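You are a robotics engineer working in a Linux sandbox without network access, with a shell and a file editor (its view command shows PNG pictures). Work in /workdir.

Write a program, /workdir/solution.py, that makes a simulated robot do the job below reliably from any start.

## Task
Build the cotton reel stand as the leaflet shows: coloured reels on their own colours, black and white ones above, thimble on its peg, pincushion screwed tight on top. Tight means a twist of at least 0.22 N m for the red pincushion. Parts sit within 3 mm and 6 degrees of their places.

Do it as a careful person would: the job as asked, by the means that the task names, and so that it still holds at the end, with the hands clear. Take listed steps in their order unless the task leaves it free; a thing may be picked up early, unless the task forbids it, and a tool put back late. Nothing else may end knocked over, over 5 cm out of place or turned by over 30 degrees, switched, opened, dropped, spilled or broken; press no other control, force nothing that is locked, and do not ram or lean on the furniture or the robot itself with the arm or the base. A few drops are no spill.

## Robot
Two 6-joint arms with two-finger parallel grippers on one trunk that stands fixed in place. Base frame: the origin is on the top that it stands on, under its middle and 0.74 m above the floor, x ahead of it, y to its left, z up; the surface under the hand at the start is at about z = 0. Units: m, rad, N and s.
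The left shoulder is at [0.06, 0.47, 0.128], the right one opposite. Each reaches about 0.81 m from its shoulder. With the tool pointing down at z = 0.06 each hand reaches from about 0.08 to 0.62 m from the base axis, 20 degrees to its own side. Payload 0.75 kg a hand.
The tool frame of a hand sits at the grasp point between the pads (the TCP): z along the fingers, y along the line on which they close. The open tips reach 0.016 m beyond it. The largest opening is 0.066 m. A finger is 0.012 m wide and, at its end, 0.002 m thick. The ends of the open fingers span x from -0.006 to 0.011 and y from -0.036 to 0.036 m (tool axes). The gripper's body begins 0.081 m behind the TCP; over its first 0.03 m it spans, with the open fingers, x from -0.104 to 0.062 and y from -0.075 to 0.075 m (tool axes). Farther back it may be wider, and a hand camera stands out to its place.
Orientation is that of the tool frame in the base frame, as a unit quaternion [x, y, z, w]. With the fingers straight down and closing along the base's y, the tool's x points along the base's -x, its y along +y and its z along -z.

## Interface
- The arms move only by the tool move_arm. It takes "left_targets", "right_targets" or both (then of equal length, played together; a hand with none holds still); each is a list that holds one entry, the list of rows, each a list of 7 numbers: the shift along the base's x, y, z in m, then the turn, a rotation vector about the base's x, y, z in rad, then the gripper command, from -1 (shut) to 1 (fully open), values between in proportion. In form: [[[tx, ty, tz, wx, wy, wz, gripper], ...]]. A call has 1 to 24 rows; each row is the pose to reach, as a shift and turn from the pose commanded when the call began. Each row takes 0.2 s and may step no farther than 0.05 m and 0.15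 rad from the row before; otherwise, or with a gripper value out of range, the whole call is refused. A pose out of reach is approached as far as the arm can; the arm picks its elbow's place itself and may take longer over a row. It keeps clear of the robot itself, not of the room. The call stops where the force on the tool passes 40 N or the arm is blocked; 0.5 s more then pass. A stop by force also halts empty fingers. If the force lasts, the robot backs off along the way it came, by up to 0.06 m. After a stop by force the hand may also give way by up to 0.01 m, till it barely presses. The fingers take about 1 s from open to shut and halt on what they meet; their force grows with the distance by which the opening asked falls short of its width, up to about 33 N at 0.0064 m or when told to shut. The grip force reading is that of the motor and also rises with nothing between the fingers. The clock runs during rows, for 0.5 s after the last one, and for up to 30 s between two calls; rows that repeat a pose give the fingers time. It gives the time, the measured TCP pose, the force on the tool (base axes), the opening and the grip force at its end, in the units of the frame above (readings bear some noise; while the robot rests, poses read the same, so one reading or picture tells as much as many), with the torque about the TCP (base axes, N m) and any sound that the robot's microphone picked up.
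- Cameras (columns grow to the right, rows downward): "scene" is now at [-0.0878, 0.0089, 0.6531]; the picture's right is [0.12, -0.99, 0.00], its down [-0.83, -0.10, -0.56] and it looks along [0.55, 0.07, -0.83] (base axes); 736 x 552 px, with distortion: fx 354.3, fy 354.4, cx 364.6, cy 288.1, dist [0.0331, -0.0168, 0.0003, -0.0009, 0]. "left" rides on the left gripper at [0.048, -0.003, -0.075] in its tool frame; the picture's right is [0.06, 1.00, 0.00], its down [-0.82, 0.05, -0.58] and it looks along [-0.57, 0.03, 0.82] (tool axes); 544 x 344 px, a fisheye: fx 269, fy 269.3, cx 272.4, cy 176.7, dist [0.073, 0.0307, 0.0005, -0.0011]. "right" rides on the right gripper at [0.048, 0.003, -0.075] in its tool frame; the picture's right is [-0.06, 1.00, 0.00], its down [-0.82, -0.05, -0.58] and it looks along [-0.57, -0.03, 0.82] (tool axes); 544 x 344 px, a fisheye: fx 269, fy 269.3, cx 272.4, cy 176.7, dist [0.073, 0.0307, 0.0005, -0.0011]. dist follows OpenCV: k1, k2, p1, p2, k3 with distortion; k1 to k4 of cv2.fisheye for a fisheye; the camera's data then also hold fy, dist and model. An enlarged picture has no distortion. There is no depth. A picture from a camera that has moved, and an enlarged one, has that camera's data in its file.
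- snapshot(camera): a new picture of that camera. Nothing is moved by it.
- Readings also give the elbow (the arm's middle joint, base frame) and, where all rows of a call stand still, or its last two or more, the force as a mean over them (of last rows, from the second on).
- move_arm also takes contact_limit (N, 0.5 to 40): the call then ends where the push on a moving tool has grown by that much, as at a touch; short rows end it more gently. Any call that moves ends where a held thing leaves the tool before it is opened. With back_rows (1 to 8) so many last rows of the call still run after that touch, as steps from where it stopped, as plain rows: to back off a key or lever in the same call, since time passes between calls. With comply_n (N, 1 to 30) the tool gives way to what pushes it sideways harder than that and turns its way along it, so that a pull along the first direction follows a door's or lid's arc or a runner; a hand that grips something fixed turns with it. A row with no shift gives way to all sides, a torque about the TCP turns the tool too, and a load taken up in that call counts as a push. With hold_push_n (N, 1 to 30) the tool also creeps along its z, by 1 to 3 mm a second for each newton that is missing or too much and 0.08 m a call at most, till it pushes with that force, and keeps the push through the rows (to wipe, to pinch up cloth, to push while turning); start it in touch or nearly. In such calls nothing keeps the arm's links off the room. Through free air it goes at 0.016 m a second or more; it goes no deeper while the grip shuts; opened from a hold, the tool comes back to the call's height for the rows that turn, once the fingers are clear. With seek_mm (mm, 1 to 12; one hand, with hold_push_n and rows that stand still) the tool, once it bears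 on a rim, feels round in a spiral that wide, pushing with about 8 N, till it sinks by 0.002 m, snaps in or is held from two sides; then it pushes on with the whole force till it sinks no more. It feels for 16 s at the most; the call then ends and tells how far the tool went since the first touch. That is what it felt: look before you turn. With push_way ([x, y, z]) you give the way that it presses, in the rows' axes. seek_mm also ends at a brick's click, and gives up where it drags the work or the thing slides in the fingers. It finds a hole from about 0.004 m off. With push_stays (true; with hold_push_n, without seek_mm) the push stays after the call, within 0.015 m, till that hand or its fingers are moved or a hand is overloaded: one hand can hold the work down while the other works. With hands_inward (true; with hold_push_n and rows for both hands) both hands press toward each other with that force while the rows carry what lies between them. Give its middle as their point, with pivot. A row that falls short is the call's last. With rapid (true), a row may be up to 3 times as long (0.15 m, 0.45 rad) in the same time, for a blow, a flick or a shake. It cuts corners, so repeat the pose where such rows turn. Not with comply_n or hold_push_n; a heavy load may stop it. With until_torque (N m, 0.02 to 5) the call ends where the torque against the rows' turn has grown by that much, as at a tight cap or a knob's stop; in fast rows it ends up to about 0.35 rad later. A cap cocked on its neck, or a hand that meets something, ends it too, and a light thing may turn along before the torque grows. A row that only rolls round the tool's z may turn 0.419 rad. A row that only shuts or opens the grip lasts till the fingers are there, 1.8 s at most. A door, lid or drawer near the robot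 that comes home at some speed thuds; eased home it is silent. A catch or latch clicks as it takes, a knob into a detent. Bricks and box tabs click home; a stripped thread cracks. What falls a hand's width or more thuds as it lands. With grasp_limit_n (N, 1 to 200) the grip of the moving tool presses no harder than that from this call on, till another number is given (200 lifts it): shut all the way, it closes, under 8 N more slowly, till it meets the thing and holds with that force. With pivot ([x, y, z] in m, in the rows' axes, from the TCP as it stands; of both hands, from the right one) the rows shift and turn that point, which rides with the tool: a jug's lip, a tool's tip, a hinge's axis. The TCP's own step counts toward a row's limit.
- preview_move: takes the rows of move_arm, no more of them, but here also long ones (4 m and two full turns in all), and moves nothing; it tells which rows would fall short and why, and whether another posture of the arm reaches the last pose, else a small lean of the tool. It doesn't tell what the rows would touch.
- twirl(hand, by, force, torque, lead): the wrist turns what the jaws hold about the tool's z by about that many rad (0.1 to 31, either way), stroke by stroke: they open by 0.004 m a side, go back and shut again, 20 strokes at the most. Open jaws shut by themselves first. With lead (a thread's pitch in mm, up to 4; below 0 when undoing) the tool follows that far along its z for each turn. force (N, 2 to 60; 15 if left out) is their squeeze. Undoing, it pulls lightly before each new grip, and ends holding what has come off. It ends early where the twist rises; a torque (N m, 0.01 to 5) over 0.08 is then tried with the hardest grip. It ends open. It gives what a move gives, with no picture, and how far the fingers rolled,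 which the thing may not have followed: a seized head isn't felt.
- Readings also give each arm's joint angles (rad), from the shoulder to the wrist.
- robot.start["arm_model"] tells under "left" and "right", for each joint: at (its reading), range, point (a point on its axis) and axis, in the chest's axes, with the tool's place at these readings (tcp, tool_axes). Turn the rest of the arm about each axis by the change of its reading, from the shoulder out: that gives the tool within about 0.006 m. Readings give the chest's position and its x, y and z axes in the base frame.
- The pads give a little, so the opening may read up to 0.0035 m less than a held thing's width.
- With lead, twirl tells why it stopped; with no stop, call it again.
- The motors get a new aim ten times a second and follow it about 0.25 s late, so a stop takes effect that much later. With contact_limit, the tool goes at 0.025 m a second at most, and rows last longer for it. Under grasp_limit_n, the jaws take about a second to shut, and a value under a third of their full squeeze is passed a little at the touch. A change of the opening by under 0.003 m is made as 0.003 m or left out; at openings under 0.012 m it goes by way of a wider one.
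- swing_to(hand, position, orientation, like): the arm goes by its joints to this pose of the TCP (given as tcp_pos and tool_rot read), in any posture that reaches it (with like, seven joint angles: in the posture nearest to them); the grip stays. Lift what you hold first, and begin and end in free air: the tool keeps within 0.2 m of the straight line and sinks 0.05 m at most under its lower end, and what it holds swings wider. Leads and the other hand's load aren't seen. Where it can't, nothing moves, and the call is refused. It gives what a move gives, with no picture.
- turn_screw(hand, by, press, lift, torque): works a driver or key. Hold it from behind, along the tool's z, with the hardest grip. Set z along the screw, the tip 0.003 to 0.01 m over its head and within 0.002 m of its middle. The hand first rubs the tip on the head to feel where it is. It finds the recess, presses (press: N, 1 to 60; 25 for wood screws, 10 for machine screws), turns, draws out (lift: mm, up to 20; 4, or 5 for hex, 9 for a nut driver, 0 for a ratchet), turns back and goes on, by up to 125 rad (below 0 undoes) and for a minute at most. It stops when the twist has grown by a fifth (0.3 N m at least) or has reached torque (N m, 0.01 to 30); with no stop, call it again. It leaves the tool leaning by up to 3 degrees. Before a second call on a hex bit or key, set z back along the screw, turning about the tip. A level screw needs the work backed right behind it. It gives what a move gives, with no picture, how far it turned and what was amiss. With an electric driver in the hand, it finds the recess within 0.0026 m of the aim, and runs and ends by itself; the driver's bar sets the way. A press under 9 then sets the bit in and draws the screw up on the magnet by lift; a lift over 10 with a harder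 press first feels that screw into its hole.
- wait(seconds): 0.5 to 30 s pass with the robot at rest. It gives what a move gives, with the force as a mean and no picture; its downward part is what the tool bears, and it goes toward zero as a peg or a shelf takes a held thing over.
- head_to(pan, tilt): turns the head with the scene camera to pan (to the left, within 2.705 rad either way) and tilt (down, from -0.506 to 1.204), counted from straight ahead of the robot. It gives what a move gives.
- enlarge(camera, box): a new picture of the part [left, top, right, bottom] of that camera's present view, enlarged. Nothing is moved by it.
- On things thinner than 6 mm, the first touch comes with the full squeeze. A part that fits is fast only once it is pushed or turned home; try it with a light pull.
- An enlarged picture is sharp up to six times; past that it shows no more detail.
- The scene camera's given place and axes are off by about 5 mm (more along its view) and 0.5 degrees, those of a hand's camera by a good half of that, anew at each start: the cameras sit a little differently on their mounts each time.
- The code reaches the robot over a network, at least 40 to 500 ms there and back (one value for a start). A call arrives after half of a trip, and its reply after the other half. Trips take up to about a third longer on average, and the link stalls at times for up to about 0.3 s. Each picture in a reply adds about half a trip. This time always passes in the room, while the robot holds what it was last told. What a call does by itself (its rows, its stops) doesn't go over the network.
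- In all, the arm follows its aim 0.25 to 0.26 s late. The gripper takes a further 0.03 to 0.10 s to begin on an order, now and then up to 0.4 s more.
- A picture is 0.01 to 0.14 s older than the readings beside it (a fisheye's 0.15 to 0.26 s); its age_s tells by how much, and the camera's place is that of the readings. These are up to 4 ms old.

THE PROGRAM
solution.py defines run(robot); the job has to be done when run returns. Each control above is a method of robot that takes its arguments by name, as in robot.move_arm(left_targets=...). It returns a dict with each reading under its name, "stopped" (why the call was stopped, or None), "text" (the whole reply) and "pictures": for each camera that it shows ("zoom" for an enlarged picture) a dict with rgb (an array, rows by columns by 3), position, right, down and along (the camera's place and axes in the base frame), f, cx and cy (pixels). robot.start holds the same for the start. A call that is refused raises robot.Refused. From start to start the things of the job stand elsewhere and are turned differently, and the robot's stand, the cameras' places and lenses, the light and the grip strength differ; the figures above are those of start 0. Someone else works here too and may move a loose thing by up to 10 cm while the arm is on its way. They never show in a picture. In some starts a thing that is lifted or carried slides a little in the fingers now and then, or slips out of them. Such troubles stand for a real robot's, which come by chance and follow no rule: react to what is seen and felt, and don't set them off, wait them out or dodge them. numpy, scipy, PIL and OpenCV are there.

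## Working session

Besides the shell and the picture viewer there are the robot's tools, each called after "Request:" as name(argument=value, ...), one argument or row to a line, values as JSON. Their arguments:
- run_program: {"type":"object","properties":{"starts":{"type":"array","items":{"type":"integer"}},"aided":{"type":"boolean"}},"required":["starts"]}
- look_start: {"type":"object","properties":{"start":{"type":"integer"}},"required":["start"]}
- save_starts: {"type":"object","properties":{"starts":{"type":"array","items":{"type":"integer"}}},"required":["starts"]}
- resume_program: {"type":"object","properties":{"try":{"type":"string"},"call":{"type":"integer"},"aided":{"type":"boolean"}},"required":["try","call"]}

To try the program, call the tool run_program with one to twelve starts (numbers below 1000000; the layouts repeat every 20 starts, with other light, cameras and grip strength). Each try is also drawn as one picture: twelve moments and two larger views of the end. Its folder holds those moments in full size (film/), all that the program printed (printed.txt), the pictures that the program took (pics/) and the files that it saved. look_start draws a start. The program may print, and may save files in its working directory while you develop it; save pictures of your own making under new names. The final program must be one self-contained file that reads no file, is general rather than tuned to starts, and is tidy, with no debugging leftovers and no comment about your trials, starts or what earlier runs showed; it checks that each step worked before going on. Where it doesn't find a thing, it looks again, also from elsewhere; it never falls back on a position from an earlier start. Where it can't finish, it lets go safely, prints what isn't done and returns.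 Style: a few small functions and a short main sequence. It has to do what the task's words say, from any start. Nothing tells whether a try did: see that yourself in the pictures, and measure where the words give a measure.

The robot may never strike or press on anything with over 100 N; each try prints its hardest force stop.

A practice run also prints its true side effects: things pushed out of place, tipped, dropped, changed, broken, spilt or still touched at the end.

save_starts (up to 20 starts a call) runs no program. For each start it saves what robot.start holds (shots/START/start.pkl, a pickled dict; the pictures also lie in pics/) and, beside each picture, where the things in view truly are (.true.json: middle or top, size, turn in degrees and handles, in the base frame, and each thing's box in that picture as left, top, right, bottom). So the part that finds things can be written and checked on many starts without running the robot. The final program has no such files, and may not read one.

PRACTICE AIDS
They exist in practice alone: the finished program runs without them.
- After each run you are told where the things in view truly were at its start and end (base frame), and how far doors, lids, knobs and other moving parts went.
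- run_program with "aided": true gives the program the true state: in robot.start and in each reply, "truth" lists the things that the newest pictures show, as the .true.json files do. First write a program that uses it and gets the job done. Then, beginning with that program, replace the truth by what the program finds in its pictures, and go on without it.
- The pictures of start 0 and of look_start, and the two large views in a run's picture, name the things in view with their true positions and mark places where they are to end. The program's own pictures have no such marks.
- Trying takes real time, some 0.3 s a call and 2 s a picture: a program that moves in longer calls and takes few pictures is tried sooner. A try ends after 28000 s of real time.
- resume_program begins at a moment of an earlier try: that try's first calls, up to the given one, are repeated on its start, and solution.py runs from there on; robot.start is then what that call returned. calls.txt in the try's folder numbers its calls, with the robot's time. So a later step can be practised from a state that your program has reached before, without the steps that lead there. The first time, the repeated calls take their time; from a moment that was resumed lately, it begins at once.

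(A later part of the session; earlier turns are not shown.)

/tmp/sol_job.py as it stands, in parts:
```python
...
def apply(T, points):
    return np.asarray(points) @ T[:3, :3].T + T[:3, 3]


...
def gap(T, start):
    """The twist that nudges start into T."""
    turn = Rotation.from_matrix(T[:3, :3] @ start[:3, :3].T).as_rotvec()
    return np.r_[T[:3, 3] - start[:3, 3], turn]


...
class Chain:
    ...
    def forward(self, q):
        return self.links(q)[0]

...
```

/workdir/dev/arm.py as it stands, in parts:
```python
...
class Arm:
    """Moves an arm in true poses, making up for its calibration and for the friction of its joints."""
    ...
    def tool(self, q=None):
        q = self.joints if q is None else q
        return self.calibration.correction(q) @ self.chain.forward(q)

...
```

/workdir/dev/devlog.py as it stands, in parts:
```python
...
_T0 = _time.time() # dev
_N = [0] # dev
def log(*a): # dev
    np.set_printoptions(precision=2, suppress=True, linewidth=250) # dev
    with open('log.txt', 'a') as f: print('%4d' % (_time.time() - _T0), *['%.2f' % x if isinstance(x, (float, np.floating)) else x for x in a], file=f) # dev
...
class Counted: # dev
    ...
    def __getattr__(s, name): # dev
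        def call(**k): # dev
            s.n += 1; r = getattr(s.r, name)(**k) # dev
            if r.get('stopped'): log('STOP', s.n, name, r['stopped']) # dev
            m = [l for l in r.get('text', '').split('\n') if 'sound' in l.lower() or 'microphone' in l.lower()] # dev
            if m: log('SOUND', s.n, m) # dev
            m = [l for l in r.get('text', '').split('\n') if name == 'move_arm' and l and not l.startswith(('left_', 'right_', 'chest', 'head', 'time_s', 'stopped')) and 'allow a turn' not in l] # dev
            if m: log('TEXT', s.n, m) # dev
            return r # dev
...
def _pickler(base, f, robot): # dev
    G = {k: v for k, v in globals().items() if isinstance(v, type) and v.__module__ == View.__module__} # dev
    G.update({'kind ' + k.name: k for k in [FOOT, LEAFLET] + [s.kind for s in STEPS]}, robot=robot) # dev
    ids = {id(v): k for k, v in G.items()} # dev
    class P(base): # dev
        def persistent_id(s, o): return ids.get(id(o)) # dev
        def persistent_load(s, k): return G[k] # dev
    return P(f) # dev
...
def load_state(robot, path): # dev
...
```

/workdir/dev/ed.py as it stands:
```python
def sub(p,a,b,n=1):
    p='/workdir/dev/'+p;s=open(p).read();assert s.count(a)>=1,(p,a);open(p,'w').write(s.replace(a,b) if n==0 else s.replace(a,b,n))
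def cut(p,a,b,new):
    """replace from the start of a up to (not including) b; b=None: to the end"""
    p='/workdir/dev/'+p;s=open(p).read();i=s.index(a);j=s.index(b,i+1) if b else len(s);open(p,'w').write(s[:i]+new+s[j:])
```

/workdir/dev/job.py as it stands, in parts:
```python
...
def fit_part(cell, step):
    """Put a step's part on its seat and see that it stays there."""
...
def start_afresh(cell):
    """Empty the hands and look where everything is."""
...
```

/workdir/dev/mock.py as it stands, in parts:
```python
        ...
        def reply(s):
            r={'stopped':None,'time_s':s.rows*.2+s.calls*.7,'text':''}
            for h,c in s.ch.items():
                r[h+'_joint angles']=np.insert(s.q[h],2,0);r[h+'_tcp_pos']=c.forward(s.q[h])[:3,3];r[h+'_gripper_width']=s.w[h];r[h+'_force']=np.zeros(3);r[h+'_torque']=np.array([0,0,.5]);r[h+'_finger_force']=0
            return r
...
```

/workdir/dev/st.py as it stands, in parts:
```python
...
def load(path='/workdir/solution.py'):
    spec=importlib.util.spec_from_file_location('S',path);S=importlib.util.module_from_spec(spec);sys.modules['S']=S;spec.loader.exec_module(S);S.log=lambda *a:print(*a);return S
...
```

```bash
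cd /workdir && cat dev/x_prev.py; cat dev/build.py; ls runs/ | tr '\n' ' '; head -c 1500 runs/014_*/printed.txt; cat dev/st.py
```

```text
from cell import *
import pickle, time, re


def run(robot):
    cell = Cell(robot)
    arm = cell.arms[0]
    sh = arm.chain.shoulder
    cell.park(cell.arms[1])
    arm.follow([arm.joints_for(pointing([0.36, sh[1], 0.2], 0, 0))])
    start = arm.chain.forward(arm.aim)
    out = []
    rng = np.random.default_rng(0)
    for i in range(500):
        z = rng.choice([0.012, 0.03, 0.06, 0.1, 0.15, 0.22, 0.3])
        pitch, yaw, az = rng.uniform(0, 50), rng.uniform(-180, 180), rng.uniform(-100, 0)
        spin = rng.choice([0, 180, rng.uniform(-180, 180)])
        way = np.array([np.cos(np.radians(az)), np.sin(np.radians(az)), 0])
        Ts = [pointing([*(sh + r * way)[:2], z], np.radians(yaw + az), np.radians(pitch)) @ pose(turn=[0, 0, np.radians(spin)]) for r in np.arange(0.30, 0.07, -0.01)]
        qs = [arm.chain.solve(T) for T in Ts]
        if not arm.allows(qs[0]):
            continue
        rows = [[*gap(T, start).tolist(), 0.3] for T in Ts]
        try:
            r = robot.preview_move(left_targets=[rows])
            out.append((z, pitch, yaw, az, spin, Ts, qs, r['text']))
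        except robot.Refused as e:
            pass
    # sweeps toward the middle of the robot (camera pole)
    out2 = []
    for i in range(150):
        z = rng.choice([0.03, 0.1, 0.2, 0.3])
        pitch, yaw, y = rng.uniform(0, 40), rng.uniform(-180, 180), rng.uniform(-0.1, 0.15)
        Ts = [pointing([x, y, z], np.radians(yaw), np.radians(pitch)) for x in np.arange(0.26, 0.03, -0.01)]
        qs = [arm.chain.solve(T) for T in Ts]
        if not arm.allows(qs[0]):
            continue
        try:
            r = robot.preview_move(left_targets=[[[*gap(T, start).tolist(), 0.3] for T in Ts]])
            out2.append((z, pitch, yaw, y, 0, Ts, qs, r['text']))
        except robot.Refused as e:
            pass
    pickle.dump((out, out2, {k: v for k, v in robot.start.items() if k != 'pictures'}), open('prev.pkl', 'wb'))
    print(len(out), len(out2))
import sys,re
final='--final' in sys.argv
mods=[a for a in sys.argv[1:] if not a.startswith('--')]
out=[]
def add(name,seen=set()):
    if name in seen: return
    seen.add(name);body=[]
    for l in open(f'/workdir/dev/{name}.py').read().split('\n'):
        m=re.match(r'from (\w+) import \*',l)
        if m: add(m[1]);continue
        if final and l.rstrip().endswith('# dev'): continue
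        body.append(l)
    out.append('\n'.join(body).strip('\n'))
for m in mods: add(m)
open('/workdir/solution.py','w').write('\n\n\n'.join(out)+'\n')
import py_compile;py_compile.compile('/workdir/solution.py',cfile='/tmp/x.pyc',doraise=True)
print('built',sum(o.count('\n')+3 for o in out),'lines')
002_start7 003_start7 004_start7 005_start7 006_start10 006_start3 006_start7 007_start0 007_start1 007_start2 007_start3 007_start4 007_start5 007_start6 007_start7 007_start8 007_start9 008_start3 009_start3 010_start3 011_start8 012_start0 012_start13 012_start3 012_start8 013_start0 013_start10 013_start11 013_start12 013_start13 013_start14 013_start15 013_start16 013_start17 013_start18 013_start19 013_start3 014_start0 015_start0 016_start11 017_start11 018_start11 019_start11 020_start0 020_start1 020_start12 020_start14 020_start15 020_start18 020_start19 020_start2 020_start3 020_start4 020_start5 020_start6 0.03 0 0 0.2 ['stopped', 'left hand would fall short', 'pictures'] left hand would fall short: row 18, 19, 20, 21, 22, 23 (row 18: the arm would meet the robot's body; short by 0.008 m and 0.0 rad; no clear posture reaches the last pose from here)
0.03 0 90 0.2 ['stopped', 'left hand would fall short', 'pictures'] left hand would fall short: row 15, 16, 17, 18, 19, 20, 21, 22, 23 (row 15: the arm would meet the robot's body; short by 0.011 m and 0.0 rad; no clear posture reaches the last pose from here)
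0.03 0 170 0.2 ['stopped', 'left hand would fall short', 'pictures'] left hand would fall short: row 18, 19, 20, 21, 22, 23 (row 18: the arm would meet the robot's body; short by 0.013 m and 0.0 rad; no clear posture reaches the last pose from here)
0.03 20 0 0.2 ['stopped', 'left hand would fall short', 'pictures'] left hand would fall short: row 13, 14, 15, 16, 17, 18, 19, 20, 21, 22, 23 (row 13: the arm would meet the robot's body; short by 0.008 m and 0.0 rad; no clear posture reaches the last pose from here)
0.03 20 90 0.2 ['stopped', 'left hand would fall short', 'pictures'] left hand would fall short: row 11, 12, 13, 14, 15, 16, 17, 18, 19, 20, 21, 22, 23 (row 11: the arm would meet the robot's body; short by 0.007 m and 0.0 rad; no clear posture reaches the last pose from here)
0.03 20 170 0.2 ['stopped', 'left hand would fall short', 'pictures'] left hand would fall short: row 11, 12, 13, 14, 15, 16, 17, 18, 19, 20, 21, 22, 23 (row 11: the arm would meet the robot's b"""helpers to load a saved dev state offline with the built solution"""
import sys,os,pickle,glob,importlib.util,numpy as np,cv2
np.set_printoptions(precision=3,suppress=True,linewidth=200)
def load(path='/workdir/solution.py'):
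    spec=importlib.util.spec_from_file_location('S',path);S=importlib.util.module_from_spec(spec);sys.modules['S']=S;spec.loader.exec_module(S);S.log=lambda *a:print(*a);return S
def view(S,run,k):
    d,eye,covers,items=pickle.load(open(f'/workdir/runs/{run}/k{k:03d}.pkl','rb'));d=dict(d,rgb=cv2.imdecode(d['rgb'],1));v=S.View(d);v.eye=eye;v.covers=covers;return v,items
```

```bash
cd /workdir && cat dev/mock.py; sed -n 60,110p dev/kin.py
```

```text
"""Offline kinematic mock: python3 dev/mock.py layouts... (n+100 = mirrored); uses the built solution.py"""
import sys,os,pickle,time,importlib.util,numpy as np
from scipy.spatial.transform import Rotation
os.makedirs('/tmp/mock',exist_ok=True);os.chdir('/tmp/mock')
L=pickle.load(open('/workdir/dev/layouts.pkl','rb'))
def load():
    spec=importlib.util.spec_from_file_location('S','/workdir/solution.py');S=importlib.util.module_from_spec(spec);spec.loader.exec_module(S);return S
def go(n,verbose=False):
    S=load();st=pickle.load(open(f'/workdir/shots/{n%100}/start.pkl','rb'))
    kinds={k.name:k for k in [S.FOOT,S.LEAFLET]+[s.kind for s in S.STEPS]}
    M=np.diag([1,-1,1,1.]) if n>=100 else np.eye(4)
    things=[S.Thing(kinds[k],M@T@M@(S.pose(turn=[0,0,np.pi]) if n>=100 and k=='foot' else np.eye(4))) for k,T in L[n%100]]
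    if os.environ.get('LIE'):
        rng=np.random.default_rng(n)
        for t in things[2:]:
            if len(t.kind.rests)>1 and rng.random()<float(os.environ['LIE']): t.pose=S.pose([*t.pose[:2,3],0],[0,0,rng.uniform(0,7)])@t.kind.rests[1]
    class R:
        class Refused(Exception): pass
        start=st;rows=0;calls=0
        def __init__(s):
            s.ch={h:S.Chain(st,h) for h in('left','right')};s.q={h:np.array(st[h+'_joint angles'])[S.JOINTS] for h in s.ch};s.w={h:.066 for h in s.ch};s.next=0.03
        def reply(s):
            r={'stopped':None,'time_s':s.rows*.2+s.calls*.7,'text':''}
            for h,c in s.ch.items():
                r[h+'_joint angles']=np.insert(s.q[h],2,0);r[h+'_tcp_pos']=c.forward(s.q[h])[:3,3];r[h+'_gripper_width']=s.w[h];r[h+'_force']=np.zeros(3);r[h+'_torque']=np.array([0,0,.5]);r[h+'_finger_force']=0
            return r
        def move_arm(s,**k):
            s.calls+=1
            for h,c in s.ch.items():
                rows=k.get(h+'_targets')
                if not rows: continue
                rows=np.array(rows[0]);d=np.diff(np.r_[np.zeros((1,7)),rows],axis=0);s.rows+=len(rows)
                assert len(rows)<=24 and np.linalg.norm(d[:,:3],axis=1).max()<=.05,d
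                Rs=[np.eye(3)]+[S.turned(r[3:6]) for r in rows]
                assert max(Rotation.from_matrix(b@a.T).magnitude() for a,b in zip(Rs,Rs[1:]))<=.15
                T=S.nudged(c.forward(s.q[h]),rows[-1,:6]);s.q[h]=c.solve(T);s.q[h]=2*s.q[h]-c.solve(c.forward(s.q[h]))
                e=np.linalg.norm(S.gap(c.forward(s.q[h]),T))
                if e>3e-3: print('   out of reach',h,e)
                o=(rows[-1,6]+1)/2*.066;s.w[h]=o if o>.001 else s.next
            r=s.reply()
            if 'until_torque' in k:
                s.turned=getattr(s,'turned',0)+np.linalg.norm(d[:,3:6],axis=1).sum()
                if s.turned>26: r['stopped']='torque grew'
            return r
        def snapshot(s,**k): return {}
        def wait(s,**k): return s.reply()
    r=R()
    class V:
        covers=[];joints=None
        def __init__(s): s.eye=np.eye(4)
    S.keep=lambda *a:''
    S.log=(lambda *a:print(*a)) if verbose else (lambda *a: trace.append('[%s]'%' '.join(map(str,a))) if a[0] in('TROUBLE',' route','screw') else None)
    S.locate=lambda view,shape,prior,*a,**k:(prior,.7,np.eye(6)*1e6)
    S.Arm.look=lambda self:V()
    S.Cell.watch_stand=lambda *a:None
    S.Calibration.update=lambda *a:None
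    S.Calibration.slopes=lambda s,*a:np.zeros((6,len(s.state)))
    def survey(self):
        for a in self.arms:
            if not a.parked: self.park(a)
        if self.stand.pose is None: self.stand.pose=things[0].pose;self.others=things[1:2];self.loose=things[2:]
    S.Cell.survey=survey
    trace=[];pick=S.pick
    def pick2(cell,arm,thing,pitch,*a,**k):
        r.next=thing.kind.width-.002;trace.append('%s:%s%d'%(thing.kind.name[:3],arm.hand[0],pitch));return pick(cell,arm,thing,pitch,*a,**k)
    S.pick=pick2
    t=time.process_time();S.run(r)
    print(n,'cpu %.0f'%(time.process_time()-t),'robot %.0f'%r.reply()['time_s'],'calls',r.calls,*trace,flush=True)
    return S
if __name__=='__main__':
    for a in sys.argv[1:]:
        if a!='-v': go(int(a),'-v' in sys.argv)
        mount, joints, sag, base = [0.003] * 3 + [0.007] * 3, [0.02] * 3 + [0.05] * 3, [0.02] * 3, [0.008, 0.008, 0.001]
        self.cover = np.diag(np.square(mount + joints + sag + base if chain else [0.006] * 3 + [0.01] * 3))
        self.state = np.zeros(len(self.cover))

    def sag_terms(self, q):
        """How the hand's weight bends the shoulder, elbow and wrist."""
        T = self.chain.forward(q)
        return np.diag(self.chain.jacobian(q, apply(T, [0, 0, -0.15]))[2])[:, [1, 2, 4]]

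    def offsets(self, q):
        return self.state[6:12] + self.sag_terms(q) @ self.state[12:15]

    def correction(self, q):
        """Turns a pose as it is read into the true one."""
        return pose(self.state[15:]) @ self.chain.forward(q + self.offsets(q)) @ inverse(self.chain.forward(q))

    def eye(self, view):
        eye = view.read @ pose(self.state[:3], self.state[3:6])
        return self.correction(view.joints) @ eye if self.chain else eye

    def slopes(self, view, about):
        R, none = view.eye[:3, :3], np.zeros((3, 3))
        mount = np.block([[R, cross_matrix(view.eye[:3, 3] - about) @ R], [none, R]])
        if not self.chain:
            return mount
        J = self.chain.jacobian(view.joints + self.offsets(view.joints), about)
        return np.c_[mount, J, J @ self.sag_terms(view.joints), np.eye(6, 3)]

    def noise(self, view, about):
        lever = np.block([[np.eye(3), cross_matrix(view.eye[:3, 3] - about)], [np.zeros((3, 3)), np.eye(3)]])
        return lever @ np.diag(np.square([0.0003] * 3 + [0.001] * 3)) @ lever.T

    def update(self, view, seen, known, information):
        """Take in that a thing known to be at one pose was seen at another."""
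        found, before, about = known @ inverse(seen) @ view.eye, self.state, known[:3, 3]
        noise = np.linalg.inv(information + 1e-2 * np.eye(6)) + self.noise(view, about)
        for _ in range(3):
            H = self.slopes(view, about)
            gain = self.cover @ H.T @ np.linalg.inv(H @ self.cover @ H.T + noise)
            miss = gap(found @ inverse(view.eye) @ known, known)
            self.state = before + gain @ (miss + H @ (self.state - before))
            view.eye = self.eye(view)
        self.cover = self.cover - gain @ H @ self.cover
```

```bash
cd /workdir && cat > /tmp/a.py <<'E'
import sys;sys.path.insert(0,'/workdir/dev')
from st import *
import re
S=load()
out,out2,st=pickle.load(open('runs/015_start0/prev.pkl','rb'))
print(len(out2))
for z,pitch,yaw,y,_,Ts,qs,text in out2[:40]:
    m=re.search(r'\(row (\d+): ([^;]*);',text)
    print(z,round(pitch),round(yaw),round(y,2),(Ts[int(m[1])-1][0,3].round(2),m[2]) if m else text[:60])
E
python3 /tmp/a.py | head -50
cat > /tmp/b.py <<'E'
import sys;sys.path.insert(0,'/workdir/dev')
from st import *
S=load()
class R: n=0
c=S.load_state(R(),'runs/020_start19/state110.pkl')
a=c.arms[1]
print(a.joints,a.aim,a.shunned,a.tool(),a.low,a.high,a.chain.limits.T)
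for n in (210,310,410):
    c=S.load_state(R(),f'runs/020_start19/state{n}.pkl');a=c.arms[1]
    print(n,a.joints,a.shunned[-1],a.tool()[:3,3],a.tool(a.shunned[-1])[:3,3])
E
python3 /tmp/b.py | head -40
```

```text
109
0.3 37 13 0.08 every row is in reach
0.1 9 -53 -0.04 (np.float64(0.04), "the arm would meet the robot's body")
0.03 38 49 -0.01 (np.float64(0.12), "the arm would meet the robot's body")
0.03 20 -145 -0.02 (np.float64(0.08), "the arm would meet the robot's body")
0.03 13 33 0.12 every row is in reach
0.2 15 -80 -0.03 every row is in reach
0.03 38 -24 0.1 every row is in reach
0.2 18 -12 0.06 every row is in reach
0.03 27 -39 -0.05 (np.float64(0.11), "the arm would meet the robot's body")
0.1 15 -135 0.04 every row is in reach
0.2 1 -28 0.04 every row is in reach
0.2 31 -57 0.13 every row is in reach
0.2 3 -23 0.11 every row is in reach
0.1 8 -64 0.14 every row is in reach
0.2 14 -22 0.02 every row is in reach
0.03 22 67 -0.0 (np.float64(0.1), "the arm would meet the robot's body")
0.1 14 -172 0.03 (np.float64(0.05), "the arm would meet the robot's body")
0.03 35 -150 0.0 (np.float64(0.07), "the arm would meet the robot's body")
0.1 33 86 0.08 (np.float64(0.06), 'joint 6 at its end (1 is at the shoulder)')
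0.3 0 -23 0.12 every row is in reach
0.2 14 22 0.05 every row is in reach
0.2 35 18 0.11 every row is in reach
0.1 40 -57 0.03 (np.float64(0.06), "the arm would meet the robot's body")
0.2 25 -175 0.03 every row is in reach
0.1 11 42 0.08 every row is in reach
0.1 27 146 0.02 (np.float64(0.26), 'joint 6 at its end (1 is at the shoulder)')
0.03 7 55 -0.07 (np.float64(0.07), "the arm would meet the robot's body")
0.2 20 149 0.12 (np.float64(0.26), 'joint 6 at its end (1 is at the shoulder)')
0.3 22 -125 0.05 every row is in reach
0.2 6 26 -0.01 every row is in reach
0.3 16 -82 0.07 every row is in reach
0.3 34 -8 0.06 every row is in reach
0.1 27 -138 0.1 every row is in reach
0.1 24 -36 0.02 (np.float64(0.07), "the arm would meet the robot's body")
0.1 27 -74 -0.07 every row is in reach
0.2 6 -129 0.02 every row is in reach
0.1 0 -67 -0.04 every row is in reach
0.03 9 -58 0.04 (np.float64(0.09), "the arm would meet the robot's body")
0.1 3 -155 -0.04 (np.float64(0.04), "the arm would meet the robot's body")
0.2 21 -71 -0.09 every row is in reach
[ 1.191  0.782  0.467 -0.03   1.591 -0.272] [ 1.226  0.849  0.441 -0.191  1.52  -0.106] [array([ 1.164,  0.72 ,  0.542,  0.105,  1.543, -0.418])] [[-0.078 -0.994  0.078  0.283]
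 [-0.959  0.096  0.267  0.066]
 [-0.273 -0.054 -0.96   0.203]
 [ 0.     0.     0.     1.   ]] [-2.2   -1.695  0.5   -2.2    0.25  -2.934] [2.2   1.122 3.007 2.2   2.099 2.954] [[-3.054 -1.815  0.035 -3.054 -1.833 -3.054]
 [ 3.054  1.222  3.107  3.054  2.199  3.054]]
210 [-0.108 -0.444  1.82  -0.023  1.468 -0.099] [ 0.083 -0.525  1.908 -0.077  1.49   0.095] [ 0.328 -0.509  0.29 ] [ 0.3  -0.47  0.28]
310 [ 1.373  0.268  1.895  0.162  0.712 -0.459] [ 1.343  0.125  2.034  0.103  0.627 -0.349] [ 0.123 -0.051  0.044] [ 0.14  -0.079  0.065]
410 [ 0.03  -0.509  1.826 -0.141  1.479  0.12 ] [ 0.083 -0.525  1.908 -0.077  1.49   0.095] [ 0.315 -0.496  0.305] [ 0.3  -0.47  0.28]
```

```bash
cd /workdir/dev && grep "== step 10 " ../runs/020_start19/log.txt; python3 - <<'E'
from ed import *
sub('devlog.py',"""            s.n += 1; r = getattr(s.r, name)(**k) # dev
""","""            if name == 'move_arm' and PREVIEW: # dev
                s.n += 1; t = s.r.preview_move(**{a: b for a, b in k.items() if 'targets' in a})['text'] # dev
                if 'every row' not in t: log('PREVIEW', s.n, t) # dev
            s.n += 1; r = getattr(s.r, name)(**k) # dev
""")
sub('devlog.py',"_N = [0] # dev","_N = [0] # dev\nPREVIEW = False # dev")
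E
cat > x_res.py <<'E'
from job import *
def run(robot):
    global PREVIEW
    PREVIEW = True
    robot = Counted(robot)
    cell = load_state(robot, '/workdir/runs/020_start19/state10.pkl')
    send = Arm.send
    def send2(self, aims, **o):
        log('send', self.hand, len(aims), 'aim', self.aim, '->', aims[-1], 'bias', self.friction.state[:6])
        for q in aims[::4]: log('      ', q, self.chain.forward(q)[:3, 3])
        r = send(self, aims, **o)
        log('   got', self.joints, self.reply['text'][:0])
        return r
    Arm.send = send2
    for k in range(2):
        try:
            if k: start_afresh(cell)
            fit_part(cell, cell.steps[0])
            break
        except Trouble as t:
            log('TROUBLE', t)
E
cd .. && python3 dev/build.py x_res
```

```text
 521 == step 10 call 283
built 1615 lines
```

Request:
resume_program(
  try="020_start19",
  call=283,
)

```text
start 19: the program ran to its end; ended at 510 s after 23 calls; force stops 0; side effects: reel tier is still touched; picture: runs/021_start19/film.png
truly, at the start (base frame, m): reel stand foot middle [0.259, 0.074, 0.087], turned -88.0 degrees; red cotton reel middle [0.049, 0.138, 0.021], turned 72.0 degrees; orange cotton reel middle [0.092, -0.023, 0.021], turned -34.0 degrees; yellow cotton reel middle [0.415, 0.22, 0.021], turned -161.0 degrees; green cotton reel middle [0.414, 0.114, 0.021], turned -96.0 degrees; teal cotton reel middle [0.415, -0.227, 0.021], turned 175.0 degrees; blue cotton reel middle [0.424, -0.03, 0.021], turned -74.0 degrees; purple cotton reel middle [0.232, 0.327, 0.021], turned 156.0 degrees; pink cotton reel middle [0.251, 0.423, 0.021], turned -89.0 degrees; white cotton reel middle [0.368, -0.2, 0.021], turned 90.0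 degrees; black cotton reel middle [0.078, 0.227, 0.021], turned 116.0 degrees; white cotton reel middle [0.203, 0.255, 0.021], turned 94.0 degrees; black cotton reel middle [0.311, 0.291, 0.021], turned -42.0 degrees; silver thimble middle [0.15, 0.25, 0.012], turned 87.0 degrees; long turned pillar middle [0.397, -0.33, 0.034], turned 159.0 degrees; round tier middle [0.007, -0.162, 0.02], turned 82.0 degrees
truly, at the end (base frame, m): reel stand foot middle [0.259, 0.074, 0.087], turned -88.0 degrees; red cotton reel middle [0.204, 0.073, 0.043], turned 88.0 degrees; orange cotton reel middle [0.227, 0.021, 0.043], turned -65.0 degrees; yellow cotton reel middle [0.281, 0.001, 0.043], turned -97.0 degrees; green cotton reel middle [0.332, 0.023, 0.043], turned -20.0 degrees; teal cotton reel middle [0.352, 0.078, 0.043], turned -164.0 degrees; blue cotton reel middle [0.328, 0.129, 0.043], turned -72.0 degrees; purple cotton reel middle [0.275, 0.149, 0.043], turned 144.0 degrees; pink cotton reel middle [0.224, 0.126, 0.043], turned -147.0 degrees; white cotton reel middle [0.368, -0.2, 0.021], turned 90.0 degrees; black cotton reel middle [0.078, 0.227, 0.021], turned 116.0 degrees; white cotton reel middle [0.203, 0.255, 0.021], turned 94.0 degrees; black cotton reel middle [0.311, 0.291, 0.021], turned -42.0 degrees; silver thimble middle [0.158, 0.07, 0.034], turned 90.0 degrees; long turned pillar middle [0.278, 0.074, 0.056], turned -154.0 degrees; round tier middle [0.338, -0.5, 0.279], turned 2.0 degrees
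```

```bash
cd /workdir && cut -c1-230 runs/021_start19/log.txt | head -90
```

```text
 350 pick tier right 20
 350 send right 12 aim [ 1.3   0.4   1.52 -0.07  0.76 -0.01] -> [ 1.92 -0.25  2.31 -0.33  0.66  0.67] bias [ 0.04  0.01 -0.02 -0.05 -0.09  0.07]
 350        [ 1.3   0.42  1.52 -0.07  0.76 -0.01] [0.22 0.05 0.09]
 350        [ 1.55  0.06  1.94 -0.18  0.7   0.26] [ 0.09 -0.03  0.12]
 350        [ 1.92 -0.25  2.31 -0.33  0.66  0.68] [-0.02 -0.14  0.12]
 352    got [ 1.89 -0.32  2.33 -0.19  0.75  0.54] 
 352    miss [-9.3 -6.4 12.2  1.2  3.2  1.7]
 354 sight tier right 0.61 [ 0.1  0.1  0.9  0.  -0.1 -0.1] k001
 354 send right 7 aim [ 1.92 -0.25  2.31 -0.33  0.66  0.67] -> [ 1.9  -0.04  2.37 -0.46  0.45  0.8 ] bias [ 0.03  0.07 -0.02 -0.12 -0.09  0.12]
 354        [ 1.92 -0.24  2.32 -0.32  0.65  0.67] [-0.02 -0.15  0.11]
 354        [ 1.9  -0.05  2.37 -0.45  0.45  0.8 ] [-0.01 -0.13  0.04]
 356    got [ 1.87 -0.11  2.4  -0.27  0.52  0.6 ] 
 356 send right 4 aim [ 1.9  -0.04  2.37 -0.46  0.45  0.8 ] -> [ 1.89  0.    2.38 -0.53  0.41  0.88] bias [ 0.03  0.07 -0.03 -0.17 -0.07  0.18]
 356        [ 1.9  -0.04  2.37 -0.45  0.44  0.79] [-0.02 -0.13  0.04]
 357    got [ 1.87 -0.07  2.4  -0.32  0.48  0.65] 
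 357 send right 4 aim [ 1.89  0.    2.38 -0.53  0.41  0.88] -> [ 1.89  0.02  2.38 -0.58  0.39  0.93] bias [ 0.03  0.07 -0.03 -0.2  -0.07  0.21]
 357        [ 1.89  0.01  2.38 -0.53  0.41  0.87] [-0.01 -0.13  0.03]
 358    got [ 1.86 -0.05  2.41 -0.34  0.46  0.68] 
 358 send right 2 aim [ 1.89  0.02  2.38 -0.58  0.39  0.93] -> [ 1.89  0.02  2.38 -0.58  0.4   0.93] bias [ 0.03  0.07 -0.03 -0.23 -0.07  0.24]
 358        [ 1.89  0.02  2.38 -0.58  0.4   0.93] [-0.01 -0.13  0.02]
 359    got [ 1.86 -0.05  2.41 -0.35  0.46  0.69] 
 359 send right 1 aim [ 1.89  0.02  2.38 -0.58  0.4   0.93] -> [ 1.89  0.02  2.38 -0.58  0.4   0.93] bias [ 0.03  0.07 -0.03 -0.23 -0.07  0.24]
 359        [ 1.89  0.02  2.38 -0.58  0.4   0.93] [-0.01 -0.13  0.02]
 360    got [ 1.86 -0.05  2.41 -0.35  0.46  0.68] 
 360   at [ 0.3 -1.7 -0.3 -0.4  0.4  0.2] width 25.80 21.90
 360 send right 7 aim [ 1.89  0.02  2.38 -0.58  0.4   0.93] -> [ 1.92 -0.2   2.28 -0.5   0.69  0.85] bias [ 0.03  0.07 -0.03 -0.23 -0.07  0.24]
 360        [ 1.89  0.    2.37 -0.57  0.4   0.92] [-0.01 -0.13  0.03]
 360        [ 1.92 -0.2   2.29 -0.5   0.69  0.85] [ 0.   -0.13  0.11]
 362    got [ 1.89 -0.26  2.31 -0.35  0.77  0.7 ] 
 362    miss [ 9.8  6.2  4.8  1.5 -2.  -2.8]
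 362 send right 24 aim [ 1.92 -0.2   2.28 -0.5   0.69  0.85] -> [ 1.2   0.8   0.51 -0.07  1.48 -0.23] bias [ 0.04  0.07 -0.02 -0.16 -0.08  0.17]
 362        [ 1.92 -0.2   2.28 -0.52  0.69  0.87] [ 0.   -0.13  0.12]
 362        [ 1.68 -0.25  2.12 -0.37  0.9   0.5 ] [ 0.08 -0.12  0.17]
 362        [ 1.51 -0.12  1.83 -0.26  1.07  0.24] [ 0.13 -0.08  0.21]
 362        [ 1.4   0.18  1.4  -0.19  1.2   0.08] [0.18 0.   0.23]
 362        [ 1.3   0.48  0.97 -0.13  1.34 -0.08] [0.23 0.06 0.22]
 362        [ 1.2   0.79  0.54 -0.07  1.47 -0.24] [0.29 0.1  0.18]
 374    got [ 1.2   0.78  0.47 -0.04  1.6  -0.26] 
 374    miss [  9.4  -0.6 -14.4  -3.8  -3.6  -8.3]
 374 TROUBLE the right arm fell short
 374 send right 1 aim [ 1.23  0.84  0.45 -0.2   1.52 -0.09] -> [ 1.23  0.84  0.45 -0.2   1.52 -0.09] bias [ 0.04  0.07 -0.02 -0.16 -0.08  0.17]
 374        [ 1.23  0.84  0.45 -0.2   1.52 -0.09] [0.3  0.1  0.18]
 379    got [ 1.2   0.78  0.47 -0.04  1.6  -0.26] 
 379 send right 20 aim [ 1.23  0.84  0.45 -0.2   1.52 -0.09] -> [ 0.12 -0.46  1.89 -0.24  1.42  0.26] bias [ 0.04  0.07 -0.02 -0.16 -0.08  0.17]
 379        [ 1.23  0.77  0.5  -0.2   1.54 -0.09] [0.3  0.08 0.21]
 379        [ 1.02  0.5   0.79 -0.21  1.53 -0.02] [ 0.38 -0.02  0.26]
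 379        [ 0.74  0.25  1.1  -0.22  1.48  0.07] [ 0.45 -0.17  0.29]
 379        [ 0.47 -0.06  1.44 -0.23  1.44  0.15] [ 0.44 -0.33  0.3 ]
 379        [ 0.19 -0.38  1.8  -0.24  1.42  0.24] [ 0.36 -0.46  0.29]
 388    got [-0.1  -0.44  1.82 -0.02  1.46 -0.09] 
 388    miss [ 27.6 -38.3   8.1   0.1  -0.9   0.2]
 388 TROUBLE the right arm fell short
```

```bash
cd /workdir && cat > /tmp/b.py <<'E'
import sys;sys.path.insert(0,'/workdir/dev')
from st import *
S=load()
S.Overview=lambda *a:None
class R: n=0
for s in sys.argv[1:]:
    print('---',s)
    last=None
    for n in range(20):
        p=f'runs/020_start{s}/state{n:02d}.pkl'
        if not os.path.exists(p): continue
        with open(p,'rb') as f: c=S._pickler(pickle.Unpickler,f,R()).load()
        row=[]
        for a in c.arms:
            g=S.gap(a.chain.forward(a.aim),a.chain.forward(a.joints))
            row+=[np.round(g[:3]*1e3).astype(int),np.round(np.degrees(g[3:]),1)]
        if last is None or max(abs(x-y).max()/t for x,y,t in zip(row,last,(9,1.2,9,1.2)))>1: print(n,*row)
        last=row
E
python3 /tmp/b.py 19 6 0 3 14 15 18 2 4 5| cut -c1-150 | head -100
```

```text
--- 19
0 [0 1 3] [ 0.3 -0.2  0.4] [-2  1 13] [ 1.  -0.3  0.2]
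1 [ 2 -6 11] [-1.5 -0.6  0.2] [-3  0 -2] [ 0.2  0.7 -0.5]
2 [0 0 4] [ 0.2 -0.3  0.4] [-1  3 23] [ 1.6 -0.8 -0.2]
3 [ 1 -4 20] [-2.7 -0.   0.3] [-2 -1 -2] [ 0.1  0.4 -0.3]
5 [-1 -1 -1] [0.4 0.1 0. ] [ 3  3 26] [ 1.8 -1.6 -0.7]
6 [ 3 -4 13] [-0.9 -1.5  0.3] [-4 -1 -3] [-0.3  0.3 -0.3]
10 [-1  1  4] [ 0.2 -0.   0.4] [-5 25 14] [ 5.6 -3.1 -0.3]
--- 6
0 [-1 -2 -5] [0.8 0.3 0.2] [1 4 0] [ 0.1 -1.3 -0.1]
1 [ 1 -6 17] [-1.8 -1.1 -0. ] [-1  0 -6] [-1.2  0.2 -0.3]
2 [ 0  1 -4] [ 0.6  0.4 -0.1] [ 2  4 13] [ 1.1 -1.8 -0.4]
5 [-1  0 -3] [0.7 0.4 0.3] [ 4  2 18] [ 2.  -3.6 -0.8]
6 [ 4 -5 20] [-1.3 -1.9  0. ] [-1 -1 -7] [-1.   0.4 -0.7]
10 [-2  0 -4] [0.8 0.3 0.2] [2 5 9] [ 0.7 -1.6 -0.2]
13 [ 1 -2  4] [-0.1 -0.5 -0.2] [ 0  0 -9] [-1.1  0.5 -0.2]
14 [ 0 -1 19] [-1.9 -2.4  0.4] [ 0  0 -9] [-1.1  0.5 -0.2]
16 [ 1  0 -5] [0.7 0.4 0.2] [ 2  1 11] [ 0.9 -2.  -0.5]
17 [ 2 -2  3] [-0.3 -0.7  0.1] [-1  0 -6] [-1.1 -0.  -0.4]
--- 0
0 [-2  1 -2] [0.6 0.3 0.3] [ 2  4 11] [ 0.8 -2.  -0.2]
1 [ 3 -5 13] [-1.2 -1.3 -0.2] [-4  0 -7] [-1.3 -0.  -0.4]
2 [ 0  0 -3] [0.7 0.5 0.2] [ 1  4 17] [ 1.5 -2.1 -0.3]
3 [ 2 -4 25] [-2.3 -0.8  0.1] [-1  0 -6] [-1.2 -0.4 -0.1]
4 [2 2 1] [ 0.7 -0.3  0.4] [ 3  5 16] [ 0.8 -2.5 -0.3]
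6 [ 4 -1 22] [-1.1 -2.6  0.4] [-1  0 -6] [-1.2  0.  -0.6]
10 [ 0  1 -2] [0.8 0.5 0.2] [ 3  4 13] [ 1.1 -1.9 -0.5]
11 [ 2  0 20] [-1.8 -1.2  0.2] [ 3  0 -2] [-1.1 -0.9 -0.5]
12 [ 0 -1 -3] [0.5 0.5 0.2] [0 2 3] [-0.1 -1.1 -0.6]
13 [ 1 -1  5] [-0.  -1.1  0.2] [ 0  0 -7] [-1.3  0.2 -0.2]
15 [ 1  0 17] [-1.3 -1.3  0.3] [ 0  0 -7] [-1.3  0.2 -0.2]
16 [-1 -1 -1] [0.7 0.3 0.1] [2 2 0] [-0.2 -1.1 -0.1]
18 [ 1  1 -1] [0.7 0.3 0.3] [ 2 -1  5] [ 0.3 -1.3 -0.6]
--- 3
0 [-3  0 -3] [0.3 0.6 0.3] [1 3 5] [ 0.9 -1.6 -0.3]
1 [ 2 -6 15] [-1.5 -0.9  0.4] [ 0  1 -7] [-0.9 -0.  -0.2]
2 [-2  0  2] [ 0.3 -0.6  0.2] [ 3  3 14] [ 1.  -1.9 -0.8]
3 [ 0 -3 15] [-1.6  0.2  0.1] [-2 -1 -6] [-1.1 -0.2 -0.5]
4 [ 2 -1 22] [-1.6 -2.7  0.7] [-2 -1 -6] [-1.1 -0.2 -0.5]
5 [-2  1 -3] [0.5 0.3 0.4] [ 3  2 17] [ 1.8 -3.1 -0.8]
6 [ 2 -5 18] [-1.2 -1.4  0.1] [-1 -1 -6] [-1.   0.1 -0.5]
10 [-2  1 -4] [0.4 0.5 0.1] [3 5 9] [ 1.2 -1.6 -0.7]
14 [ 1  0 17] [-1.3 -2.1  0.4] [-2  1 -6] [-0.9  0.1 -0.7]
16 [1 1 1] [ 0.3 -0.6  0.2] [ 3  3 12] [ 1.1 -1.8 -0.8]
17 [-1 -1 14] [-1.1 -0.9 -0.2] [ 1  1 -3] [-1.  -0.3 -0.4]
18 [-2 -1 -4] [0.5 0.2 0.1] [0 0 9] [ 0.8 -1.5 -0.5]
--- 14
0 [ 0  0 -5] [0.7 0.4 0.3] [2 3 3] [ 0.3 -1.4 -0.2]
1 [ 1 -6 22] [-2.  -1.   0.2] [ 1 -1  1] [-1.  -0.8 -0.2]
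2 [ 1  0 -5] [0.5 0.4 0.4] [ 3  4 11] [ 0.9 -1.9 -0.3]
6 [ 3 -4 23] [-1.7 -2.1  0.1] [ 0  1 -2] [-0.7 -0.1 -0.4]
9 [-1 -1 -6] [0.5 0.6 0.2] [4 6 9] [ 0.8 -1.5 -0.4]
14 [ 1 -3  3] [-0.7 -1.6  0.2] [ 0  0 -1] [-0.8 -0.4 -0.5]
16 [ 3  0 -1] [ 0.7 -0.   0.1] [ 1  4 10] [ 0.7 -1.1 -0. ]
18 [ 3  0 -1] [ 0.7 -0.   0.1] [ 0  2 -3] [-0.5 -0.9 -0.6]
19 [ 3  0 -1] [ 0.7 -0.   0.1] [ 1  0 13] [ 0.7 -1.6 -0.4]
--- 15
0 [-2  0 -5] [0.9 0.2 0.2] [2 3 2] [ 0.3 -1.4 -0.1]
6 [ 0  1 -6] [0.8 0.5 0.5] [ 2  3 14] [ 2.5 -0.5 -0. ]
7 [ 2 -4 20] [-1.5 -1.5  0.5] [-2  0 -6] [-0.6 -0.  -0.1]
9 [-1 -2 22] [-2.1 -0.3  0.4] [-2  0 -6] [-0.6 -0.  -0.1]
10 [ 0 -2 -8] [0.6 0.6 0.5] [3 5 5] [ 0.3 -1.5  0.2]
11 [ 0 -2 -8] [0.6 0.6 0.5] [ 0  1 10] [ 1.4 -2.7  0.3]
13 [ 0 -2 -8] [0.6 0.6 0.5] [2 1 9] [ 1.6 -3.1 -0.4]
14 [ 0 -2 -8] [0.6 0.6 0.5] [ 1  1 -1] [1.5 0.1 0.1]
15 [ 1 -1  5] [-0.4 -1.1  0.6] [-1  0 -6] [-0.9  0.1 -0.2]
16 [ 0  0 -7] [0.9 0.4 0.3] [1 2 7] [ 0.8 -1.2 -0.5]
18 [ 0  0 -7] [0.9 0.4 0.3] [ 1  0 -6] [-0.8 -0.6 -0.7]
19 [ 0  0 -7] [0.9 0.4 0.3] [ 0 -1  9] [ 0.8 -1.6 -0.2]
--- 18
0 [-2  1 -5] [1.  0.2 0.4] [1 2 1] [ 0.  -1.1 -0.1]
1 [ 2 -2 26] [-1.4 -2.5  0.6] [ 0  0 -4] [-0.8  0.5  0. ]
2 [-2  0 -5] [1.2 0.2 0.5] [ 2  2 13] [ 1.9 -2.6 -0.6]
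3 [ 2 -4 16] [-1.1 -1.8  0.2] [ 0 -1 -5] [-1.1 -0.  -0.5]
5 [-2  1 -6] [0.8 0.4 0.4] [ 3  6 10] [ 1.1 -1.7 -0.4]
10 [ 2 -2 20] [-1.3 -2.2  0.6] [ 0  0 -6] [-1.   0.6 -0.5]
11 [-2  1 -4] [1.1 0.1 0.4] [ 1  1 14] [ 1.4 -2.4 -0.4]
13 [-1 -1 14] [-1.3 -1.4  0.2] [ 2  0 -4] [-1.   0.  -0.2]
14 [ 2  1 -4] [ 0.6 -0.1  0.5] [ 2  2 11] [ 0.8 -1.7 -0.4]
16 [ 0 -1  2] [-0.5 -1.6  0.4] [ 0  0 -5] [-0.8  0.2 -0.3]
18 [-2  0 -5] [0.7 0.1 0.4] [ 0  0 -9] [-1.  -0.5 -0.6]
19 [-2  0 -5] [0.7 0.1 0.4] [-1  1 11] [ 1.2 -1.6 -0.7]
--- 2
0 [-2  0 -4] [0.3 0.6 0.3] [0 2 0] [ 0.3 -1.4  0.1]
1 [-1 -3  6] [-0.1 -0.3  0.1] [ 1  0 -3] [-1.  -0.6 -0.4]
2 [ 0  0 -3] [0.  0.1 0.4] [2 5 8] [ 1.  -1.4 -0.5]
3 [ 2 -2 20] [-1.3 -2.   0.5] [ 1  1 -4] [-1.  -0.4 -0.4]
4 [ 1 -5 17] [-1.2 -0.7 -0.2] [ 1  1 -4] [-1.  -0.4 -0.4]
5 [-2  0 -4] [0.1 0.7 0.2] [ 1  4 14] [1.6 0.  0.1]
7 [-1 -4 19] [-1.8 -0.6 -0.3] [-1  0 -7] [-1.   0.2 -0.3]
9 [ 1  1 -2] [0.3 0.2 0.3] [3 4 5] [ 0.5 -1.5 -0.6]
12 [ 0  0 19] [-1.5 -0.8  0. ] [ 1  0 -4] [-1.1 -0.4 -0.6]
15 [-1  0 -5] [0.3 0.7 0.3] [1 4 6] [ 0.8 -1.3 -0.5]
16 [-1  0 -5] [0.3 0.7 0.3] [1 1 9] [ 2.4 -2.7 -0.5]
17 [ 1 -1  3] [-0.  -0.4  0.3] [-1 -1 -7] [-1.3 -0.  -0.8]
18 [-1  1 -4] [0.2 0.6 0.1] [-2  0  3] [ 0.2 -1.5 -0.2]
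--- 4
0 [-4  2 -3] [0.7 0.2 0.4] [2 1 4] [ 0.2 -1.5 -0.2]
1 [ 2 -5 20] [-2.  -1.3  0.7] [-2  0 -8] [-1.   0.3 -0.7]
2 [-2  1 -5] [0.5 0.2 0.6] [ 2  4 12] [ 1.1 -1.5 -0.6]
```

```bash
cd /workdir && awk '/== step 9 /,/== step 10 /' runs/020_start19/log.txt | cut -c1-150; echo; tail -22 runs/020_start6/log.txt | cut -c1-150
```

```text
 477 == step 9 call 259
 478 pick orange reel right 20
 485 sight orange reel right 0.61 [-0.6  1.4 -1.   0.  -0.   0. ] k058
 486    miss [ 1.6 -3.4 -7.3 -0.8  0.3 -0.4]
 487 TEXT 264 ["right hand out of reach, approached as far as the arm can: row 2 (row 2: the arm would meet the robot's body; short by 0.005 m and 0.0
 487 TEXT 265 ["right hand out of reach, approached as far as the arm can: row 2 (row 2: the arm would meet the robot's body; short by 0.006 m and 0.0
 487    miss [ 0.9 -4.7  7.8 -0.5 -0.3 -0.3]
 488 TEXT 266 ["right hand out of reach, approached as far as the arm can: row 1 (row 1: the arm would meet the robot's body; short by 0.004 m and 0.0
 488 TEXT 267 ["right hand out of reach, approached as far as the arm can: row 1 (row 1: the arm would meet the robot's body; short by 0.004 m and 0.0
 489 TEXT 268 ["right hand out of reach, approached as far as the arm can: row 1 (row 1: the arm would meet the robot's body; short by 0.003 m and 0.0
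 489 TEXT 269 ["right hand out of reach, approached as far as the arm can: row 1 (row 1: the arm would meet the robot's body; short by 0.003 m and 0.0
 490   at [ 0.6 -4.5  7.4 -0.5 -0.1 -0.3] width 29.60 21.70
 492    miss [-0.6 -8.  -6.1 -1.6  0.3  0.4]
 497  watch 0.54 [-0.3  0.5 -0.  -0.  -0.   0.3] k059
 498   load 0.62 0.62 [-1.5 -0.1 -0.3 -0.1 -0.3  0. ] w 29.60 
 499   stand 0.57 [-0.1 -0.  -0.2  0.1  0.1 -0.3] k060
 501    miss [-0.9 -0.8 -9.8 -0.5  0.6  0.3]
 503   over [-0.3  0.1  0.3 -0.2  0.3  0.1]
 506   down [ 0.   0.3  2.4  0.2 -0.  -0.1] [-0.1 -0.4  2. ]
 511   down [-0.2  1.   3.9  0.4 -0.1  0.1] [1.7 2.4 3. ]
 517   load 0.69 0.69 [-0.3 -0.1  0.4 -0.  -0.2  0. ] w 29.60 
 517   seat [-0.   1.7 -0.9  0.6 -0.1  0.1]
 521   check 0.69 [ 0.4  1.4 -1.4  0.2 -0.  -0. ] open 50.00 k061
 521 == step 10 call 283

1433 sight pincushion right 0.43 [-0.6 -0.3 -0.5  0.  -0.  -0. ] k101
1433   height 164.25
1437   at [ 0.3 -0.7 -3.4 -0.3  0.2  0.2] width 46.10 22.30
1475   stroke 2.75 True [  -0.     0.1   -0.2    3.4    0.6 -155.8] twist 0.08 F [-5.1 -8.2 -5.7] w 45.60
1487 sight pincushion right 0.41 [-1.  -0.  -0.4  0.   0.   0. ] k102
1487   height 163.82
1491   at [ 0.6 -2.3  2.9 -0.1 -0.2  0.2] width 45.60 20.50
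1534   stroke 2.75 True [  -2.5    1.5   -1.1    3.4    0.5 -156.1] twist 0.07 F [ -7.4 -10.8  -4.9] w 45.60
1542 sight pincushion right 0.44 [-5.1  1.1 -0.5  0.   0.   0. ] k103
1542   height 163.34
1548   at [-0.9 -0.5 -0.1 -0.  -0.4 -0.1] width 46.40 22.30
1589 STOP 551 move_arm stopped in row 6 (right hand): the torque grew by the amount asked; the commanded pose is now the measured one
1589   stroke 2.75 False [   0.9    0.6   -1.6    4.3    0.4 -151. ] twist -0.19 F [4.2 8.7 7.9] w 45.80
1601 sight pincushion right 0.41 [ 0.1 -0.3 -0.2 -0.  -0.   0. ] k104
1601   height 163.17
1607   at [-0.1  0.   0.3 -0.1 -0.1  0.1] width 45.40 33.00
1612   creep 0.04 0.23 [ 0.  -0.   0.   0.1 -0.  -0.8] w 45.40
1620   creep 0.08 0.31 [ 0.  -0.   0.  -0.1 -0.2 -2.3] w 45.40
1627   creep 0.11 0.29 [ 0.  -0.  -0.1  0.  -0.1 -4.1] w 45.40
1634   creep 0.15 0.36 [ 0.  -0.  -0.1 -0.  -0.1 -5.8] w 45.40
1640   creep 0.18 0.43 [ 0.   0.1  0.  -0.1  0.  -7.7] w 45.40
1660    miss [-15.2   2.8 -26.6  -0.2  -0.6  -0.2]
```

```bash
cd /workdir && cat > /tmp/a.py <<'E'
import sys;sys.path.insert(0,'/workdir/dev')
from st import *
import re
from scipy.optimize import minimize
S=load()
out,out2,st=pickle.load(open('runs/015_start0/prev.pkl','rb'))
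ok=[];bad=[]
for z,pitch,yaw,y,_,Ts,qs,text in out2:
    m=re.search(r'\(row (\d+): ([^;]*);',text)
    if not m: ok+=Ts[-6:]
    elif 'body' in m[2]:
        k=int(m[1])-1;ok+=Ts[max(k-3,0):k];bad.append(Ts[k])
K=S.KEEP_OFF_BASE
Pok=np.array([S.apply(T,K[:,:3]) for T in ok]);Pb=np.array([S.apply(T,K[:,:3]) for T in bad])
def d(P,p): return (np.linalg.norm(P-[p[0],0,p[1]],axis=2)-K[:,3]+p[2]).min(1)
def f(p): return (np.maximum(-d(Pok,p),0)**2).sum()+(np.maximum(d(Pb,p),0)**2).sum()
r=min((minimize(f,[x,z,.04],method='Nelder-Mead') for x in(-.02,0,.02) for z in (0,.05)),key=lambda r:r.fun)
print(r.x,r.fun,len(bad));print(np.sort(d(Pb,r.x))*1e3);print(np.sort(d(Pok,r.x))[:20]*1e3)
print((np.linalg.norm(Pb-[r.x[0],0,r.x[1]],axis=2)-K[:,3]).argmin(1))
E
python3 /tmp/a.py | head -50; grep -h "TEXT" runs/020_*/log.txt | cut -c1-260 | head -20
```

```text
[-0.073  0.098  0.043] 0.012576675260402025 36
[-27.212 -24.492 -21.158 -20.366 -19.389 -16.099 -15.958 -13.62  -13.566 -13.177 -12.962 -11.865 -11.335  -9.937  -8.936  -7.938  -2.853  -2.64   -2.585   3.597   5.432   5.759   6.538   9.83
  12.033  13.565  14.537  14.804  16.541  18.339  19.755  21.03   28.853  33.836  42.821  48.979]
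[-26.248 -18.544 -18.501 -17.117 -16.67  -15.602 -13.319 -12.569 -12.474 -12.35  -11.919 -11.311 -10.448  -9.95   -9.688  -8.787  -7.647  -7.446  -7.023  -6.556]
[1 0 1 1 0 0 1 1 0 1 1 1 1 1 1 0 0 1 1 1 0 1 0 1 1 1 0 1 1 0 0 1 1 0 1 1]
 487 TEXT 264 ["right hand out of reach, approached as far as the arm can: row 2 (row 2: the arm would meet the robot's body; short by 0.005 m and 0.017 rad)"]
 487 TEXT 265 ["right hand out of reach, approached as far as the arm can: row 2 (row 2: the arm would meet the robot's body; short by 0.006 m and 0.0 rad)"]
 488 TEXT 266 ["right hand out of reach, approached as far as the arm can: row 1 (row 1: the arm would meet the robot's body; short by 0.004 m and 0.017 rad)"]
 488 TEXT 267 ["right hand out of reach, approached as far as the arm can: row 1 (row 1: the arm would meet the robot's body; short by 0.004 m and 0.017 rad)"]
 489 TEXT 268 ["right hand out of reach, approached as far as the arm can: row 1 (row 1: the arm would meet the robot's body; short by 0.003 m and 0.017 rad)"]
 489 TEXT 269 ["right hand out of reach, approached as far as the arm can: row 1 (row 1: the arm would meet the robot's body; short by 0.003 m and 0.017 rad)"]
```

```bash
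cd /workdir && cat >> /tmp/a.py <<'E'
print('----')
from scipy.optimize import differential_evolution as de
Tok=np.array(ok);Tb=np.array(bad)
def pts(T,loc): return T[:,:3,3]+T[:,:3,:3]@loc
def d(T,p):
    c=np.array([p[0],0,p[1]])
    return np.min([np.linalg.norm(pts(T,np.array(l))-c,axis=1)-r for l,r in (([0,0,0],p[2]),([0,.018,-.065],p[3]),([0,-.018,-.065],p[3]),([-.13,0,-.165],p[4]))],axis=0)
def f(p): return np.maximum(-d(Tok,p),0).sum()+np.maximum(d(Tb,p),0).sum()
r=de(f,[(-.1,.05),(-.1,.1),(0,.25),(0,.25),(0,.25)],seed=0,tol=1e-6,maxiter=400)
print(r.x,r.fun);print(np.sort(d(Tb,r.x))*1e3);print(np.sort(d(Tok,r.x))[:20]*1e3)
E
python3 /tmp/a.py | tail -6
```

```text
[1 0 1 1 0 0 1 1 0 1 1 1 1 1 1 0 0 1 1 1 0 1 0 1 1 1 0 1 1 0 0 1 1 0 1 1]
----
[-0.02   0.088  0.078  0.098  0.167] 0.3198038085374463
[-22.629 -15.319  -9.991  -9.017  -7.002  -6.992  -6.675  -6.668  -6.287  -5.381  -4.924  -4.374  -3.616  -3.57   -2.737  -2.552  -2.35   -2.075  -1.738  -0.261   0.      0.098   1.175   1.822
   3.614   3.808   3.953   4.73    6.267   7.746   8.727   9.279  12.612  54.388  56.012  77.041]
[-15.609  -9.457  -8.022  -7.509  -7.423  -7.359  -3.811  -3.234  -2.901  -2.128  -0.463  -0.372  -0.163  -0.082  -0.      0.      0.387   1.253   1.311   1.357]
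```

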